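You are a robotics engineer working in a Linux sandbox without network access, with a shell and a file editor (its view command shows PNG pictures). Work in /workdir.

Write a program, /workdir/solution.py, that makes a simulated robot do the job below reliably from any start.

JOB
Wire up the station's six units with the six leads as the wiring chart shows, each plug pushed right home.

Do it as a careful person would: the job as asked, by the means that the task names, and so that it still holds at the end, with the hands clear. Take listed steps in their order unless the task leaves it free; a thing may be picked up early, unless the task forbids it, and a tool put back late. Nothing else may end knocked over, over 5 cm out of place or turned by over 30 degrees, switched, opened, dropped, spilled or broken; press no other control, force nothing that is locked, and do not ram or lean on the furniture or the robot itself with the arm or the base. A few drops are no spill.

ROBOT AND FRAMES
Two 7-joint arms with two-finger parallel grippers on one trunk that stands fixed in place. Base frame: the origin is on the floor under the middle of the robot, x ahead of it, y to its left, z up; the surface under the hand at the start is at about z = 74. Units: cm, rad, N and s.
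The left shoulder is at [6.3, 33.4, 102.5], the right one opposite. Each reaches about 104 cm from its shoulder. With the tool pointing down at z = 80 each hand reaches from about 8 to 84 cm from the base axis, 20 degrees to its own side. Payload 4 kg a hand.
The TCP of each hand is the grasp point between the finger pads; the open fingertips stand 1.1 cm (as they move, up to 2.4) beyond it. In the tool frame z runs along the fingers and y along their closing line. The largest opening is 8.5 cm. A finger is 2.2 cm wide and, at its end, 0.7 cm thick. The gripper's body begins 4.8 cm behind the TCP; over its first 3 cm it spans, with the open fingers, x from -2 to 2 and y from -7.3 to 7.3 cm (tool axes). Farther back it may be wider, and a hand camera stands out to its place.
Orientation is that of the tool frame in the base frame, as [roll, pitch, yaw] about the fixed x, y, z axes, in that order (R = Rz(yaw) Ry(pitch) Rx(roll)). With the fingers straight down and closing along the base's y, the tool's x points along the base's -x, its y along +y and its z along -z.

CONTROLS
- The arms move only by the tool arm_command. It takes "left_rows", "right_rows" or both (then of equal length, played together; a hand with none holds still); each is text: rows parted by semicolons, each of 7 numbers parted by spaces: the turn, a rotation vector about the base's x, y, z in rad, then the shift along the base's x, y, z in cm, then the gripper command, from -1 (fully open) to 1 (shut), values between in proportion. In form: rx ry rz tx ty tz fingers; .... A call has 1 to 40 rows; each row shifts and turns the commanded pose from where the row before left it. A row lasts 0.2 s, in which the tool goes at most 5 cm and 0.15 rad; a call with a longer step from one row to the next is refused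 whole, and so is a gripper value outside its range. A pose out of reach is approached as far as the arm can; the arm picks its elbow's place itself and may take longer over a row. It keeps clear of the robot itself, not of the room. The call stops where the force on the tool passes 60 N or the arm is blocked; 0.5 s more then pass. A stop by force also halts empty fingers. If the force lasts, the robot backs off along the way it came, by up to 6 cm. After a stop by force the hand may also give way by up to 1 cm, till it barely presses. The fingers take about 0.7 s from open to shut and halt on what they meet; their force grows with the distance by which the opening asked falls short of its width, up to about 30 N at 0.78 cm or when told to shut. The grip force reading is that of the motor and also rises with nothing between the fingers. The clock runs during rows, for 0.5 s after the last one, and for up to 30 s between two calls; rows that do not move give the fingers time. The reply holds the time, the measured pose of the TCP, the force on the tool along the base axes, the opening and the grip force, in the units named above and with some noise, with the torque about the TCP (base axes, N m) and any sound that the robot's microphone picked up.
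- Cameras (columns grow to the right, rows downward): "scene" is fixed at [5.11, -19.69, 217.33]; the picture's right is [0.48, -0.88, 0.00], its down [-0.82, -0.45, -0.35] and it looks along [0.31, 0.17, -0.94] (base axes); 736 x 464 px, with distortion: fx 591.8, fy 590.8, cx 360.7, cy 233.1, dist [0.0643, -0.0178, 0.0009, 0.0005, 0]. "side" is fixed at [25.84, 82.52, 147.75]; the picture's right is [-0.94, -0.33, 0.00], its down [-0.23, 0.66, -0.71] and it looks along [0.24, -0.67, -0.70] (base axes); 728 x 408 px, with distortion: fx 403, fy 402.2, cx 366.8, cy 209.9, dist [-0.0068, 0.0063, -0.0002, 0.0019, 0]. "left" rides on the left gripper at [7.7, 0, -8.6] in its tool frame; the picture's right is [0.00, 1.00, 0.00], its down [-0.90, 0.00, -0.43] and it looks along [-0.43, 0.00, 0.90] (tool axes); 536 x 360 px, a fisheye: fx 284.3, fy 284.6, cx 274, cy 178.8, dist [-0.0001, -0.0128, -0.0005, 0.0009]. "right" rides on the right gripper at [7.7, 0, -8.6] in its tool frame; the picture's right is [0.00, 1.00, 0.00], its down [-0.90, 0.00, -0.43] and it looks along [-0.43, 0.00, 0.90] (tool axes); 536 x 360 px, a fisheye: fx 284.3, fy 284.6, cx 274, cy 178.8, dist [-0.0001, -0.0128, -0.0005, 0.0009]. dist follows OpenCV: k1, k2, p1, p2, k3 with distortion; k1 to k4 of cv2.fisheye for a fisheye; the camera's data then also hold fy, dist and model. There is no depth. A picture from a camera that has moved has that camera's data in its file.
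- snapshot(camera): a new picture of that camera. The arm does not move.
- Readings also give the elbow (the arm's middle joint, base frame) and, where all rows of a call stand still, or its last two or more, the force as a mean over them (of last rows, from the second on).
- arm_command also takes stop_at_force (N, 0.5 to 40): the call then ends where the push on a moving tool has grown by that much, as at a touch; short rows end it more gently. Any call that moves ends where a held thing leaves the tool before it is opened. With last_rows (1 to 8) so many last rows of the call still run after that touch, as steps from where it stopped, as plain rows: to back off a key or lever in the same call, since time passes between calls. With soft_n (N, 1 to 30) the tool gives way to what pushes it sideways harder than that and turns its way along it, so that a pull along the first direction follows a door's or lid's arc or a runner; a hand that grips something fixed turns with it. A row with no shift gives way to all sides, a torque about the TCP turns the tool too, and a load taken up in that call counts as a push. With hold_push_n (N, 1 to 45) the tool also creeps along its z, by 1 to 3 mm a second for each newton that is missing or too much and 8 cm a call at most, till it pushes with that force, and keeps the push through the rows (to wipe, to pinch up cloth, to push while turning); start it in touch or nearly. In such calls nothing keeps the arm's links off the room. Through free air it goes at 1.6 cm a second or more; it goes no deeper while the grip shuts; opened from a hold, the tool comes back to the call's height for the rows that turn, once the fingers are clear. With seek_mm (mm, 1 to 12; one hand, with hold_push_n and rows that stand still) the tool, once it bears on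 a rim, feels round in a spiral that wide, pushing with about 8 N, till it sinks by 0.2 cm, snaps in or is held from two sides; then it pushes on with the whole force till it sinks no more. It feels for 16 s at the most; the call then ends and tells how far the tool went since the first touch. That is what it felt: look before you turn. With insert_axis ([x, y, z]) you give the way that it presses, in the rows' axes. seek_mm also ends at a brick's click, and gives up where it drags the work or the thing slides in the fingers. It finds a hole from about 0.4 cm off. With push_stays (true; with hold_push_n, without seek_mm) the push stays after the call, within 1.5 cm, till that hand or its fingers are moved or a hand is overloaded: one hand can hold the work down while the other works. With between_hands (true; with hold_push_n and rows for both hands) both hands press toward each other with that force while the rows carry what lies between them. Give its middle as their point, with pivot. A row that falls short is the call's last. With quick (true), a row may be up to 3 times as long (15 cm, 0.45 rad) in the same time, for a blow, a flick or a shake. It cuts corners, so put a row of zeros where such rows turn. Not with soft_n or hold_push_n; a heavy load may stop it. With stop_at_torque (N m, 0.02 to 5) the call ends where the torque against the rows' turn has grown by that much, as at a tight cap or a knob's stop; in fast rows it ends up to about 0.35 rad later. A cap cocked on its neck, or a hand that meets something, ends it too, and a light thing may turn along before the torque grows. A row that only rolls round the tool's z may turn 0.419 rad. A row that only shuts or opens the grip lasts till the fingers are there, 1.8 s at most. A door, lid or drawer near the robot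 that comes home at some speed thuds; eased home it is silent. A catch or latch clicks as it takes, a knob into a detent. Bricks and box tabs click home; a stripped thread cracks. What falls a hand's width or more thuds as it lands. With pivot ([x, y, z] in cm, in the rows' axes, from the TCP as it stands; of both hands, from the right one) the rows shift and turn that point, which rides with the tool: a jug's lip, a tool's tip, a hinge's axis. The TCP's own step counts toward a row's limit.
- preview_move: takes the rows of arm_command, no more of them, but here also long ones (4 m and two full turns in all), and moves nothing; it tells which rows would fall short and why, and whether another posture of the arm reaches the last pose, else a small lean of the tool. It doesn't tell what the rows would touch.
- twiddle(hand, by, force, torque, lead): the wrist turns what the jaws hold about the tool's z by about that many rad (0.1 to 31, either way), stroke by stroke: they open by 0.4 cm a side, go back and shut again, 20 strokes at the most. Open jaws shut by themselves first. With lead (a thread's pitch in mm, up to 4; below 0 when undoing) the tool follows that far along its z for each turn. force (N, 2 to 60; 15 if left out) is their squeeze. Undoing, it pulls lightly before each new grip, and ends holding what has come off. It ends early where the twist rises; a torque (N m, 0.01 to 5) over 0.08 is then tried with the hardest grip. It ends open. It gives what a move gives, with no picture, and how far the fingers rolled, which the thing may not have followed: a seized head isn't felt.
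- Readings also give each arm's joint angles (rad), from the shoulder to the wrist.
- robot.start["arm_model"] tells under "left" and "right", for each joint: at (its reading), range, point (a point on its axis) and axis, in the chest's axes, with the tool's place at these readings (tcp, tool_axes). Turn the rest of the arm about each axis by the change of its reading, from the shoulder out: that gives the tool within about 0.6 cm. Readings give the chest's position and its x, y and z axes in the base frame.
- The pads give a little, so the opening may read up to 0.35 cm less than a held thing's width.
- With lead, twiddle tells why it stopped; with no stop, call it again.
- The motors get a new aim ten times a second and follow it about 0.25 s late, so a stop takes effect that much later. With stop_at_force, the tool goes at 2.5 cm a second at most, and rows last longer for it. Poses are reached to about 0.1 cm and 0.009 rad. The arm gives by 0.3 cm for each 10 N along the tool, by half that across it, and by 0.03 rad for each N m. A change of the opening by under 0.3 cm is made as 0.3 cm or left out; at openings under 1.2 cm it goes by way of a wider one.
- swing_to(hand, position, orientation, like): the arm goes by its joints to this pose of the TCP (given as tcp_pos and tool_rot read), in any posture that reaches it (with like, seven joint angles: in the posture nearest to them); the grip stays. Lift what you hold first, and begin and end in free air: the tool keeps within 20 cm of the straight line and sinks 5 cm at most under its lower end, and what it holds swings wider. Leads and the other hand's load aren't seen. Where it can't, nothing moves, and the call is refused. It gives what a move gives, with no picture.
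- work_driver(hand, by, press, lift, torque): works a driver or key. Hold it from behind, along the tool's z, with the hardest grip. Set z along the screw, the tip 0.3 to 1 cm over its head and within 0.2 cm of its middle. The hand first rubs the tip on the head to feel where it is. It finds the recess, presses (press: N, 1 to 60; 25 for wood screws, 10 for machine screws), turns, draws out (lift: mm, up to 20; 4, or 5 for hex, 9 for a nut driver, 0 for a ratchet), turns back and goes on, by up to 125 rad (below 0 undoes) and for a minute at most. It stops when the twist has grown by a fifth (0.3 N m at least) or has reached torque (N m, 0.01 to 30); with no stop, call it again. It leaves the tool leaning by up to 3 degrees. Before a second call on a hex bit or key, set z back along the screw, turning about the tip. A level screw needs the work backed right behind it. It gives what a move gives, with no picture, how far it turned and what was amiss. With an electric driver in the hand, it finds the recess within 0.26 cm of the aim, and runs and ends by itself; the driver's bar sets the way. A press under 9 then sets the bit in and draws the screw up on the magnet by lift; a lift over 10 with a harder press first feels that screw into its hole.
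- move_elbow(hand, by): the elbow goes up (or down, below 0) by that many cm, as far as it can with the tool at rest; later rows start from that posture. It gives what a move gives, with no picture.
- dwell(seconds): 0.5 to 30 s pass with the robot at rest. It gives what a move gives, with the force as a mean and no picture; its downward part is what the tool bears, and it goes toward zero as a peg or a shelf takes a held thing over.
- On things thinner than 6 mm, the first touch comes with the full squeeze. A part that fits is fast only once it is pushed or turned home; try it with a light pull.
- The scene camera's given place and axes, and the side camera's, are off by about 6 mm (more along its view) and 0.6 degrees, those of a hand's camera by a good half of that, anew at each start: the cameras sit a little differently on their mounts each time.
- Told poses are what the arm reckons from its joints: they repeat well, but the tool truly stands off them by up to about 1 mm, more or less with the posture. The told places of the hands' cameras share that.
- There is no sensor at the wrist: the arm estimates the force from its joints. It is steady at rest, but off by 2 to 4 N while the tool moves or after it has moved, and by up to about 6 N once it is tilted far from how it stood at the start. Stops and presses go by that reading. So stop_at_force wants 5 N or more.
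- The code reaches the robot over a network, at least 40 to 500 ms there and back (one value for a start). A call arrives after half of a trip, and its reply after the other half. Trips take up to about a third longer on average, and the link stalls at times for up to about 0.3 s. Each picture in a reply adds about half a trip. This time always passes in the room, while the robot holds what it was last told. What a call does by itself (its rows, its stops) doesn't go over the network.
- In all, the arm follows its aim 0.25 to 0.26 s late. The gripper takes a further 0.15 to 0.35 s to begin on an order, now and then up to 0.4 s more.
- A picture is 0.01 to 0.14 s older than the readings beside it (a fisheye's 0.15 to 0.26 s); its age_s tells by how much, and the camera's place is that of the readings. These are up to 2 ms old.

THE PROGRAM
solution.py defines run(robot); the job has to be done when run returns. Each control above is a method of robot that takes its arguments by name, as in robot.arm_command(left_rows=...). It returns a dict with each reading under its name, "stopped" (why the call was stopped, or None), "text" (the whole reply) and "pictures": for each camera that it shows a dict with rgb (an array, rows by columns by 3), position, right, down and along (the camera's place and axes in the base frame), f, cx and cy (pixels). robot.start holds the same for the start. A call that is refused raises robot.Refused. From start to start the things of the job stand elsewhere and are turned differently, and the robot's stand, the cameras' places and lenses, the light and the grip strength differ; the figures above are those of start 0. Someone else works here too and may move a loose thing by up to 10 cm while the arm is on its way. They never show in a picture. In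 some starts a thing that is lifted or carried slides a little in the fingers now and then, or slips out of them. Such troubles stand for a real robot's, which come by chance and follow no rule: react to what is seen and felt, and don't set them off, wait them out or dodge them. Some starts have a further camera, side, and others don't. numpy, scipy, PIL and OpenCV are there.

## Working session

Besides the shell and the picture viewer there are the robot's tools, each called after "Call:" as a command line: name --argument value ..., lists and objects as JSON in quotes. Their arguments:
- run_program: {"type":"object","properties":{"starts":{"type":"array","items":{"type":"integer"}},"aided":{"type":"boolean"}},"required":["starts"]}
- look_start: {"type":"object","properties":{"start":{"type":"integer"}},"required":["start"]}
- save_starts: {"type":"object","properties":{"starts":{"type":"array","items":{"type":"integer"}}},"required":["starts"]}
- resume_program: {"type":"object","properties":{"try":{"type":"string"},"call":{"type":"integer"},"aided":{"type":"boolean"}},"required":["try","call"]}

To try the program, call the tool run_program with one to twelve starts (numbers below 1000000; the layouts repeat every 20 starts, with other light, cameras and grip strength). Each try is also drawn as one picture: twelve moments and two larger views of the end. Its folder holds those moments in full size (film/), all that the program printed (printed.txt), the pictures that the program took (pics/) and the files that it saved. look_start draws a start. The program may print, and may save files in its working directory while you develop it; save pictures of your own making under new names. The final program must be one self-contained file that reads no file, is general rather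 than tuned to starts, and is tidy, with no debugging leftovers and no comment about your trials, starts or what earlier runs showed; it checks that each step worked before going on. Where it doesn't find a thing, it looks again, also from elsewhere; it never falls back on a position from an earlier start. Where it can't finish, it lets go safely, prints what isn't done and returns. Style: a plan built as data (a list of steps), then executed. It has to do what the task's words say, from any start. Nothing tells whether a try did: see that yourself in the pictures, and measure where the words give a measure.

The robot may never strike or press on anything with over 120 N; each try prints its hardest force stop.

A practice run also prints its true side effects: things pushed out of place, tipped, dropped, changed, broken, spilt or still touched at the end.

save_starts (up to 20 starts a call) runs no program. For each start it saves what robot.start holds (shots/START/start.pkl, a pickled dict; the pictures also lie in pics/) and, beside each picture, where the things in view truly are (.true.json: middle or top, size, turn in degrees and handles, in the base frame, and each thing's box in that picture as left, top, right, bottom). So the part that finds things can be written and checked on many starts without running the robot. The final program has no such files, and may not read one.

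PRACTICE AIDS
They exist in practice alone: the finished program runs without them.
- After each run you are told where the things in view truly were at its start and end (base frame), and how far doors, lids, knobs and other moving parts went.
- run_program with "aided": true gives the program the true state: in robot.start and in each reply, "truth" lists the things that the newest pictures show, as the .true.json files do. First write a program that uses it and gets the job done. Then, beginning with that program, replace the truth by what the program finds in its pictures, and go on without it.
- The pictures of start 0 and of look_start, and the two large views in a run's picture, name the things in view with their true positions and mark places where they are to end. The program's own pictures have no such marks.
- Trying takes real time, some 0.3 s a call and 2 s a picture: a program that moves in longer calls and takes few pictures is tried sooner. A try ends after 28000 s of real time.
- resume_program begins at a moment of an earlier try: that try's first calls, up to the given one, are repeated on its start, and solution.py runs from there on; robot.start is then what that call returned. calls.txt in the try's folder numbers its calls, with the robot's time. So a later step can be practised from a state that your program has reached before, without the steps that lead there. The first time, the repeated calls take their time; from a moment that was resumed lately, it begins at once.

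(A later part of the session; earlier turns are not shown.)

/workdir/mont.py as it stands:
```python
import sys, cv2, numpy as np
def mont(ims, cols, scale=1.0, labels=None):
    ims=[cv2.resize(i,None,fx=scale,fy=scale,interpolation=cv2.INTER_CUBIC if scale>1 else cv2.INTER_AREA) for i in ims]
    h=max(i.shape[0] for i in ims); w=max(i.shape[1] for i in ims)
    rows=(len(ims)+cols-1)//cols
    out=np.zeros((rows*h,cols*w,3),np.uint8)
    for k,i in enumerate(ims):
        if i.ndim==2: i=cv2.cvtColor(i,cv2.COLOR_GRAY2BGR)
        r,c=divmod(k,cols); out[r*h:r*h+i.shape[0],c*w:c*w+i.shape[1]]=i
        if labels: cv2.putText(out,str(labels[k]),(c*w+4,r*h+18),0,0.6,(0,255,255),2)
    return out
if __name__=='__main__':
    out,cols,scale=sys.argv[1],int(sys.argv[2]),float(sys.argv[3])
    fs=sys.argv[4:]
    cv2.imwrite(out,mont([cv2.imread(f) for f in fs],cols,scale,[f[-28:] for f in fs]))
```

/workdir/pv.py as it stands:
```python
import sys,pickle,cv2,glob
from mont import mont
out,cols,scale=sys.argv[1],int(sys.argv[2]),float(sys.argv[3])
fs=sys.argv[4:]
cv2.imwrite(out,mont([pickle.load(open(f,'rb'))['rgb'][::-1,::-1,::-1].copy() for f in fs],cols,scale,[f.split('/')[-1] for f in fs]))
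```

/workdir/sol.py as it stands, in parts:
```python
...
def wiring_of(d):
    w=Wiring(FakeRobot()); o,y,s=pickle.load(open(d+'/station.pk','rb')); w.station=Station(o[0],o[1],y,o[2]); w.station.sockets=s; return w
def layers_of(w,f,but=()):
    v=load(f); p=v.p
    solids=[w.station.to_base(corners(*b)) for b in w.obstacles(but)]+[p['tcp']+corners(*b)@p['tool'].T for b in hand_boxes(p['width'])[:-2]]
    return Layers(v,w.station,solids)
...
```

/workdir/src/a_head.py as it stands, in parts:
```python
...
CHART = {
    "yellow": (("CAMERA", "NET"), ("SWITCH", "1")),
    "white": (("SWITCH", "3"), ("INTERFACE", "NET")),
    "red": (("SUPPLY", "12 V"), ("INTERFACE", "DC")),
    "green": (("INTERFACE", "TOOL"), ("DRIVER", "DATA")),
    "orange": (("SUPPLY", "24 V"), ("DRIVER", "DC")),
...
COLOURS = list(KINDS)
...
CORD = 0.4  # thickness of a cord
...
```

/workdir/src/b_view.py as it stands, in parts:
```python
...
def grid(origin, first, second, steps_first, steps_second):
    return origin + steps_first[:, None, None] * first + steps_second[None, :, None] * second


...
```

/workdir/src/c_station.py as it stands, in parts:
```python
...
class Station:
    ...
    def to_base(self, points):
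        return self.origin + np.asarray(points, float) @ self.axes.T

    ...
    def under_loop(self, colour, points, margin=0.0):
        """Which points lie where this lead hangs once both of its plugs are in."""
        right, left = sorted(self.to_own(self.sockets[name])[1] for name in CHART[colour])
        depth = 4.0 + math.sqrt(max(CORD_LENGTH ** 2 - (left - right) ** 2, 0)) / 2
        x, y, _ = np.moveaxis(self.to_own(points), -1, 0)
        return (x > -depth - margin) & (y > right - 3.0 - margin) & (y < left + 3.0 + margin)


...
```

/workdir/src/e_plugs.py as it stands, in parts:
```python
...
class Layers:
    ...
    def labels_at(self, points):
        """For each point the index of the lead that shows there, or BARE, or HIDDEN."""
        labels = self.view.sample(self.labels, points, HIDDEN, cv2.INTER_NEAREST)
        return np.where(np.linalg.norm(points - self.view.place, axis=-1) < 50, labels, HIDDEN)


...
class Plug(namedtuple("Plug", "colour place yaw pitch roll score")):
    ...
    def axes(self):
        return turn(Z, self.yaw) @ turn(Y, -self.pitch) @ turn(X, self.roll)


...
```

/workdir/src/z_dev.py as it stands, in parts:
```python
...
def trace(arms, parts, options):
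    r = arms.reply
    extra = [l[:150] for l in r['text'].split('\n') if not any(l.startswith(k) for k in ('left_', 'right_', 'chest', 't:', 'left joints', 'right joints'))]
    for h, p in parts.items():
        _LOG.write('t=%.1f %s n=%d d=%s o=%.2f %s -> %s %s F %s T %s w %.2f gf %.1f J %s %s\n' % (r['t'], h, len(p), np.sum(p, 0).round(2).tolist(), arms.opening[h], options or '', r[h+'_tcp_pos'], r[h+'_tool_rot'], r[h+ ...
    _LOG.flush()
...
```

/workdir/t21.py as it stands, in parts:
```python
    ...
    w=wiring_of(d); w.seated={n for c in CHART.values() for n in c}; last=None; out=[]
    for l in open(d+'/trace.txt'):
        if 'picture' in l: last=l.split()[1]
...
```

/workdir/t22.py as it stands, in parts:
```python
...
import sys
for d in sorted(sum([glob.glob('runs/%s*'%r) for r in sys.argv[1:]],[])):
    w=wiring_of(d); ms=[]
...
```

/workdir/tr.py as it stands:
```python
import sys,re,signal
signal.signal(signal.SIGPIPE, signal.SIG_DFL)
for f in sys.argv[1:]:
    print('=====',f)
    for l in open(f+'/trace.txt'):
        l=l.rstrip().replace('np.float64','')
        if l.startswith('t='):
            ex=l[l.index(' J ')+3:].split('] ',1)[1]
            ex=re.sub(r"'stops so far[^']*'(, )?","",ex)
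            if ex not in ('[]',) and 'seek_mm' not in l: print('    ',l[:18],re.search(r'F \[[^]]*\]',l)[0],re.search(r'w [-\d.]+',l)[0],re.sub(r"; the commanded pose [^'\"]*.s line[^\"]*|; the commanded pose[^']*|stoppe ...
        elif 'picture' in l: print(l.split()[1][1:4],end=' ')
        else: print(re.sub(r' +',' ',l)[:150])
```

```bash
cd /workdir; python3 tr.py runs/025_start67 | grep -vE " down | sleeve 0|seated" | cut -c1-135 | sed -n '8,175p' | grep -vE "fit 0" | awk 'NR<45 || NR>72'
```

```text
002 003 004 005 006 007 008 009 010 011 sockets [51.94 -1.3 73.92] 0.0061 13
012 013 #### room for yellow ['white']
## white [([-27.0, 9.9], -2.15, 0.86), ([-15.2, 38.8], 1.71, 0.82)]
 cord left cost 0.41 open 1.7 [-14.9 35.1 2.4] yaw 1.56
016  width 0.64
 spot [-19.2 38.2 2.4] yaw 1.74 span 29.3
017 018 019 #### room for yellow []
020 021 022 023 ## yellow [([-5.1, 17.7], -1.9, 0.81), ([5.9, 48.1], 1.18, 0.82)]
 body left ('SWITCH', '1') cost 3.43 lean 0.3 open 2.3
026  width 1.6
027  seek True [ 0.11 -0.06 0.34]
029 030 ## yellow [([1.6, 45.7], 0.67, 0.86)]
 cord left cost 0.75 open 1.7 [-3.4 43.5 2.4] yaw 0.18
033  width 0.29
 spot [-12.3 43.2 2.4] yaw 0.71 span 15.4
034 035 036 ## yellow [([-8.4, 47.6], 0.99, 0.86)]
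 body left ('CAMERA', 'NET') cost 0.00 lean 0.0 open 2.9
039  width 1.47
040  seek True [ 0.36 -0.13 0.01]
042 043 #### room for white ['red']
## red [([-23.1, 29.6], 1.91, 0.88), ([-13.1, -1.1], -1.21, 0.88)]
 cord left cost 0.36 open 1.8 [-14.3 1.8 2.4] yaw -1.20
046  width 0.61
 spot [-20.5 2. 2.4] yaw -1.42 span 27.7
047 048 049 #### room for white []
050 051 ## white [([-24.6, 10.6], -2.1, 0.87), ([-20.2, 41.9], 1.86, 0.83)]
 cord right cost 0.82 open 1.6 [-22.9 13.7 2.4] yaw 1.01
054  width 0.61
 spot [-12.4 14.1 2.4] yaw 1.37 span 28.9
055 056 057 ## white [([-13.5, 10.6], -1.76, 0.89), ([-19.7, 41.2], 2.03, 0.82)]
 body left ('INTERFACE', 'NET') cost 0.42 lean 0.0 open 2.9
060  width 1.54
061  seek True [-0.04 -0.13 0.08]
063 064 ## white [([-18.5, 35.8], 1.88, 0.82)]
 body left ('SWITCH', '3') cost 0.00 lean 0.0 open 2.9
067  width 1.47
068  seek True [ 0.18 -0.15 0.1 ]
070 071 #### room for green ['orange']
## orange [([-4.2, -13.9], 1.33, 0.86), ([-11.9, -44.9], -1.8, 0.87)]
 cord right cost 2.37 open 2.8 [ -6.1 -20.4 2.5] yaw 0.84
074  width 0.29
 spot [-18.2 -28.5 2.5] yaw 1.43 span 17.6
075      t=506.1 right n=16 F [1.0, -0.2, 0.9] w 0.26 ["row 16: the force "]
076 077 #### room for green []
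 body right ('DRIVER', 'STOP') cost 0.03 lean 0.0 open 2.5
126  width 1.09
127  seek True [-0. -0.11 -0.04]
129 130 #### room for red []
131 132 ## red [([-17.7, 26.9], 2.02, 0.88), ([-15.4, -3.2], -1.88, 0.85)]
 body right ('SUPPLY', '12 V') cost 0.00 lean 0.0 open 2.6
135  width 1.15
136  seek True [-0.06 -0.13 0. ]
138 139 ## red [([-14.9, 19.7], 1.81, 0.89)]
 cord left cost 5.23 open 3.4 [-12.5 2.2 2.5] yaw 1.16
142  width 0.26
 spot [-11.8 -4.2 2.5] yaw 1.32 span 3.4
     t=944.2 left n=7 d F [0.3, -2.6, 1.2] w 0.26 ["row 7: the force "]
143 144 145 ## red [([-13.3, 16.3], 1.78, 0.91)]
 body left ('INTERFACE', 'DC') cost 1.00 lean 0.0 open 2.6
148  width 0.26
 SETBACK Setback("the fingers hold something else than the plug's body")
149 150 ## red [([-13.1, 16.4], 1.78, 0.91)]
 body left ('INTERFACE', 'DC') cost 1.00 lean 0.0 open 2.6
153  width 1.22
     t=1019.5 left n=14 F [3.0, 3.3, -1.2] w 1.22 ["row 13: the force "]
     t=1021.2 left n=3  F [1.6, 2.9, -1.1] w 1.22 ["row 3: the force "]
 SETBACK Setback('the lead caught or slipped')
154 155 ## red [([-8.1, 9.8], -0.41, 0.91)]
 cord left cost 1.94 open 1.8 [-11.3 3.4 2.4] yaw 0.93
158  width 0.29
 spot [-16.4 9.9 2.4] yaw 1.25 span 18.2
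     t=1063.2 left n=9  F [1.9, -2.5, 1.9] w 0.29 ["row 7: the force "]
     t=1064.9 left n=4  F [2.3, -4.0, -0.1] w 0.29 ["row 3: the force "]
 SETBACK Setback('the lead caught or slipped')
     t=1076.1 left n=11 F [0.3, -0.9, 1.6] w 8.51 ['heard: pop']
     t=1076.1 right n=1 F [-0.4, -0.7, 0.0] w 8.51 ['heard: pop']
159 160 ## red [([-7.4, 11.6], -0.39, 0.9)]
 cord left cost 0.83 open 2.9 [-9.8 12.4 2.3] yaw -0.47
163  width 0.77
 spot [-17.6 15.4 2.3] yaw -0.11 span 23.8
     t=1105.5 left n=9  F [1.6, 0.5, -0.9] w 0.77 ["row 8: the force "]
     t=1107.1 left n=3  F [4.3, -2.1, -1.2] w 0.77 ["row 2: the force "]
 SETBACK Setback('the lead caught or slipped')
     t=1115.9 left n=3  F [-0.8, -2.2, 1.5] w 1.79 ['heard: pop']
179 180 ## red [([-14.0, 14.3], -0.01, 0.9), ([-2.2, 3.7], -0.04, 0.92)]
 cord right cost 2.26 open 1.8 [-14.1 5.8 2.6] yaw 0.22
183  width 0.29
 spot [-12.6 -12.2 2.6] yaw 1.61 span 19.0
184 185 186 ## red [([-11.4, 4.6], -0.14, 0.91), ([-7.3, -0.8], 1.12, 0.84)]
 body right ('SUPPLY', '12 V') cost 1.00 lean 0.0 open 2.6
189  width 0.26
 SETBACK Setback("the fingers hold something else than the plug's body")
190 191 ## red [([-11.4, 4.6], -0.13, 0.89), ([-7.0, -0.8], 1.03, 0.88)]
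 cord right cost 1.32 open 1.8 [-10. -4.7 2.4] yaw 0.70
194  width 0.26
 spot [-23.1 -17.3 2.4] yaw -0.29 span 24.8
195 196 197 ## red [([-24.7, -15.2], -0.69, 0.89), ([-12.2, 5.6], 0.0, 0.89)]
 body left ('INTERFACE', 'DC') cost 0.00 lean 0.0 open 2.6
200  width 1.22
201  seek False [-0.38 -0.25 -0.3 ]
     t=1343.8 left n=15 F [-0.2, 0.1, 1.9] w 1.15 ['heard: snap', "row 15: the force "]
 push True [ 0.91 -0.2 -0.3 ]
203 204 ## red [([-20.9, -11.5], -1.06, 0.88)]
 body left ('SUPPLY', '12 V') cost 0.00 lean 0.0 open 2.6
207  width 1.22
208  seek True [ 0.08 -0.18 0.03]
213  width 1.47
     t=1426.0 left n=14 F [-1.8, -2.9, 0.3] w 1.47 ["row 9: the force "]
 pressed False
222 223 ## white [([-9.4, 16.7], 1.86, 0.77)]
 body left ('SWITCH', '3') cost 0.00 lean 0.0 open 2.9
226  width 1.41
```

```bash
cd /workdir && python3 pv.py v.png 3 1.0 runs/025_start67/p{042,047,055,063,070,129,138,142,144}_*.pkl
```

```text
(no output)
```

View /workdir/v.png

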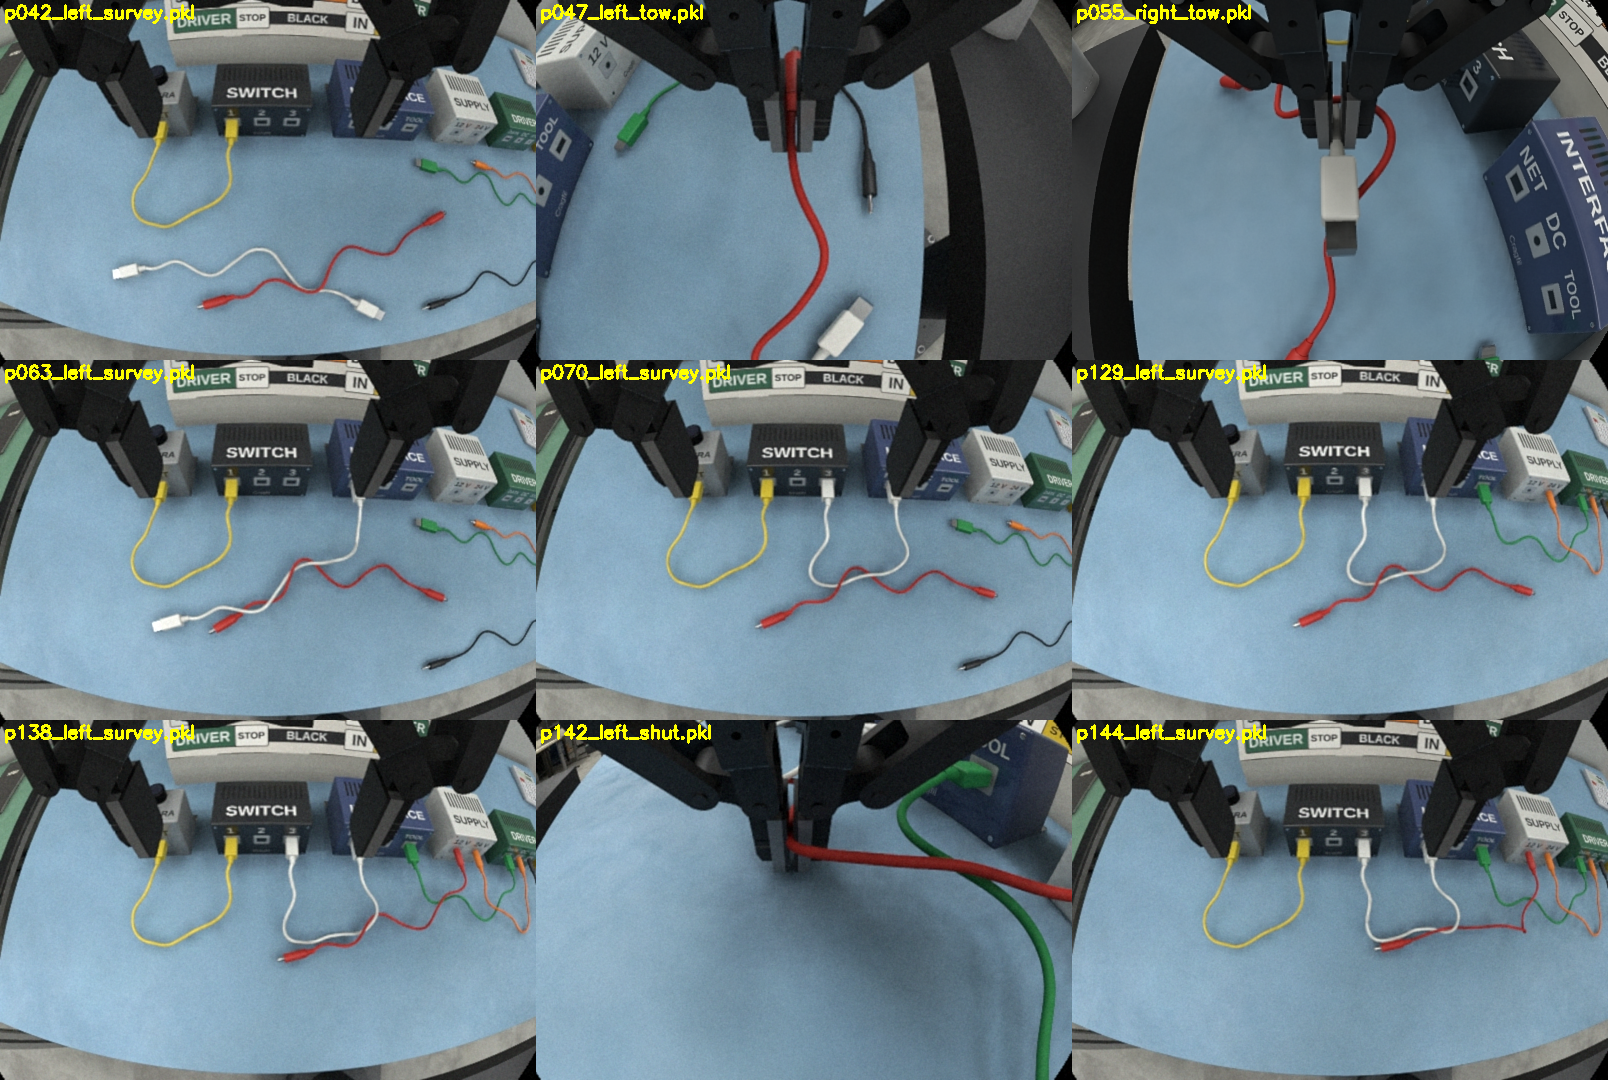

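```bash
cd /workdir && python3 tr.py runs/025_start67 | grep -vE " down |fit 0|body left" | cut -c1-125 | awk '/^222 223/{f=1} f' | sed -n 1,44p;  python3 pv.py v.png 3 1.0 runs/025_start67/p{154,159,179,222,227,260}_*.pkl; grep -n "def under_loop" -A14 src/c_station.py
```

```text
222 223 ## white [([-9.4, 16.7], 1.86, 0.77)]
226  width 1.41
 SETBACK Setback('the plug does not lie flat')
227 228 ## white [([-9.6, 16.7], 1.86, 0.82)]
 sleeve 0 2.4000000000000004
 SETBACK Setback('no way to take hold of the lead')
231 232 ## white [([-9.5, 16.4], 1.79, 0.88)]
235  width 1.41
 SETBACK Setback('the plug does not lie flat')
236 237 ## white [([-9.5, 16.3], 1.8, 0.88)]
 sleeve 0 3.6
 SETBACK Setback('no way to take hold of the lead')
240 241 ## white [([-9.5, 16.9], 1.89, 0.76)]
244  width 1.41
 SETBACK Setback('the plug does not lie flat')
245 246 ## white [([-9.7, 16.9], 1.93, 0.75)]
 sleeve 0 2.4000000000000004
249  width 0.7
 spot [-19. 33.1 2.5] yaw 1.96 span 24.1
     t=1604.2 left n=25 F [-1.2, -2.3, 2.2] w 0.70 ["row 25: the force "]
250      t=1619.0 left n=17 F [-0.8, -2.8, 0.6] w 8.51 ['heard: thud']
     t=1619.0 right n=1 F [0.5, 0.1, -1.4] w 8.51 ['heard: thud']
251 252 ## white [([-19.0, 31.7], 2.49, 0.72)]
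255  width 1.41
 SETBACK Setback('the plug does not lie flat')
256 257 258 259 ## white [([-18.7, 31.5], 2.53, 0.81)]
 sleeve 1 2.4000000000000004
262  width 0.77
 spot [-17.4 33.6 2.6] yaw 1.96 span 24.0
263 264 265 ## white [([-18.6, 34.3], 2.07, 0.74)]
268  width 1.41
 SETBACK Setback('the plug does not lie flat')
269 270 ## white [([-18.5, 34.4], 2.1, 0.74)]
 sleeve -1 2.4000000000000004
273  width 0.7
 SETBACK Setback('no room to lay the plug down')
274 275 ## white [([-18.2, 34.1], 2.16, 0.78)]
278  width 1.41
 SETBACK Setback('the plug does not lie flat')
279 280 ## white [([-18.1, 34.1], 2.17, 0.79)]
 sleeve -1 2.4000000000000004
283  width 0.77
 SETBACK Setback('no room to lay the plug down')
284 285 ## white [([-18.1, 34.4], 2.11, 0.81)]
17:    def under_loop(self, colour, points, margin=0.0):
18-        """Which points lie where this lead hangs once both of its plugs are in."""
19-        right, left = sorted(self.to_own(self.sockets[name])[1] for name in CHART[colour])
20-        depth = 4.0 + math.sqrt(max(CORD_LENGTH ** 2 - (left - right) ** 2, 0)) / 2
21-        x, y, _ = np.moveaxis(self.to_own(points), -1, 0)
22-        return (x > -depth - margin) & (y > right - 3.0 - margin) & (y < left + 3.0 + margin)
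23-
24-
25-def find_station(views):
26-    """Slides a coloured model of the row over the table. Returns the best place and how well it fits."""
27-    points, colours = [], []
28-    for unit in UNITS.values():
29-        for y in unit.y + np.linspace(-1, 1, 7) * (unit.width / 2 - 0.4):
30-            top = [((x, y, unit.height), unit.colour) for x in np.linspace(0.4, unit.depth - 0.8, 4)]
31-            front = [((0, y, z), 0.7 * np.array(unit.colour)) for z in (0.5, 1.5, unit.height - 0.6)]
```

View /workdir/v.png

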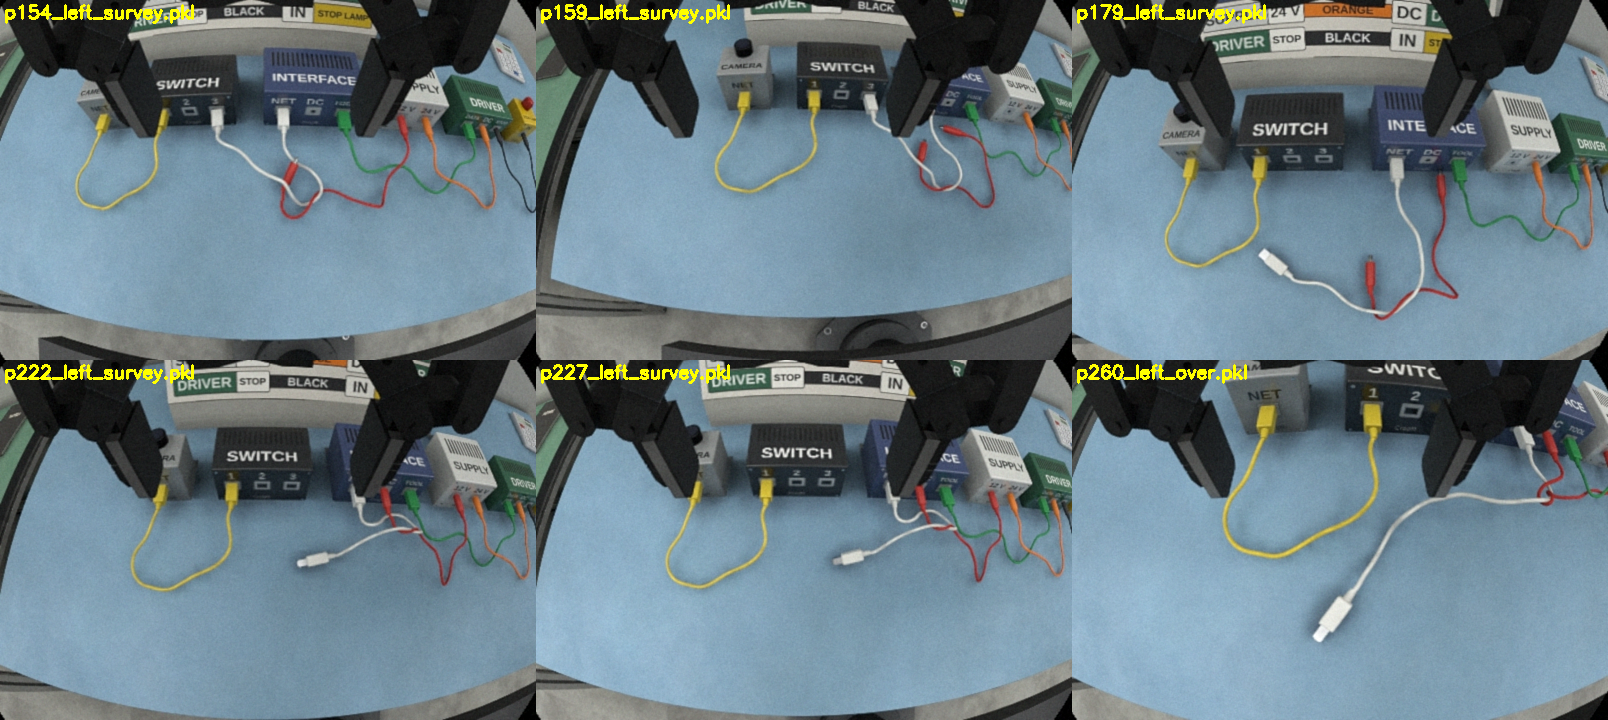

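```bash
cd /workdir && cat > t23.py <<'EOF'
exec(open('sol.py').read())
import sys,re
ORDER=("yellow", "white", "green", "orange", "black", "red")
for d in sorted(sum([glob.glob('runs/%s*'%r) for r in sys.argv[1:]],[])):
    w=wiring_of(d); pics=[]; last={}; out=[]
    for l in open(d+'/trace.txt'):
        if 'picture' in l: pics.append(l.split()[1])
        m=re.match(r'#### room for (\w+)',l)
        if m: last[m[1]]=pics[-2:]
    for c in ORDER[1:]:
        done=ORDER[:ORDER.index(c)]; w.seated={n for k in done for n in CHART[k]}
        Ls=[layers_of(w,d+'/'+f) for f in last[c]]
        step=0.2; spots=grid(w.station.to_base([0,0,CORD/2]),*w.station.axes.T[:2],np.arange(-20,-1.5,step),np.arange(-50,50,step))
        res=[]
        for k in done:
            best=0;touch=0
            for L in Ls:
                lab=L.labels_at(spots); own=lab==COLOURS.index(c); inside=w.station.under_loop(k,spots)
                best=max(best,(own&inside).sum()*step**2/CORD)
                loop=ndimage.binary_dilation(ndimage.binary_opening(lab==COLOURS.index(k)),iterations=3)
                touch=max(touch,(own&loop&inside).sum()*step**2/CORD)
            if best>1: res.append('%s%.0f/%.0f'%(k[0],best,touch))
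        if res: out.append(c+':'+','.join(res)+'(p%s)'%last[c][0][1:4])
    print(d[5:],' '.join(out),flush=True)
EOF
(python3 t23.py 024 010_start2 > o1.txt &  python3 t23.py 025 010_start3 > o2.txt; wait); cat o1.txt o2.txt
```

```text
010_start21 
010_start22 white:y21/1(p058) black:o14/2(p182)
010_start23 
010_start25 orange:y2/2(p072) red:y21/4,w12/4(p104)
010_start28 
010_start29 white:y3/0(p028)
024_start40 red:y2/0,w11/0(p119)
024_start41 
024_start42 white:y21/6(p040) black:o17/2(p111)
024_start43 
024_start44 
024_start45 orange:y4/2(p072) red:y30/4,w13/3(p104)
024_start46 white:y5/0(p028)
024_start47 red:w24/5(p139)
024_start48 
024_start49 white:y4/0(p028)
024_start50 white:y1/0(p034)
024_start51 black:o9/3(p082)
010_start30 
010_start31 black:o8/3(p082)
010_start34 
010_start35 
010_start36 
010_start39 black:o13/1(p083)
025_start52 orange:g3/1(p084)
025_start53 
025_start54 
025_start55 
025_start56 
025_start57 white:y26/6(p040) red:y5/0(p122)
025_start58 
025_start59 black:o13/2(p082)
025_start60 orange:y6/6(p084) red:y17/5,w17/4(p116)
025_start62 white:y23/6(p045) black:o19/2(p099)
025_start67 red:w28/6(p129)
025_start68 
```

```bash
cd /workdir && python3 pv.py v.png 3 1.0 runs/024_start42/p{040,112}_*.pkl runs/024_start45/p104_*.pkl runs/024_start51/p083_*.pkl runs/025_start59/p083_*.pkl runs/025_start57/p040_*.pkl runs/025_start60/p116_*.pkl runs/025_start62/p045_*.pkl runs/024_start40/p119_*.pkl
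```

```text
(no output)
```

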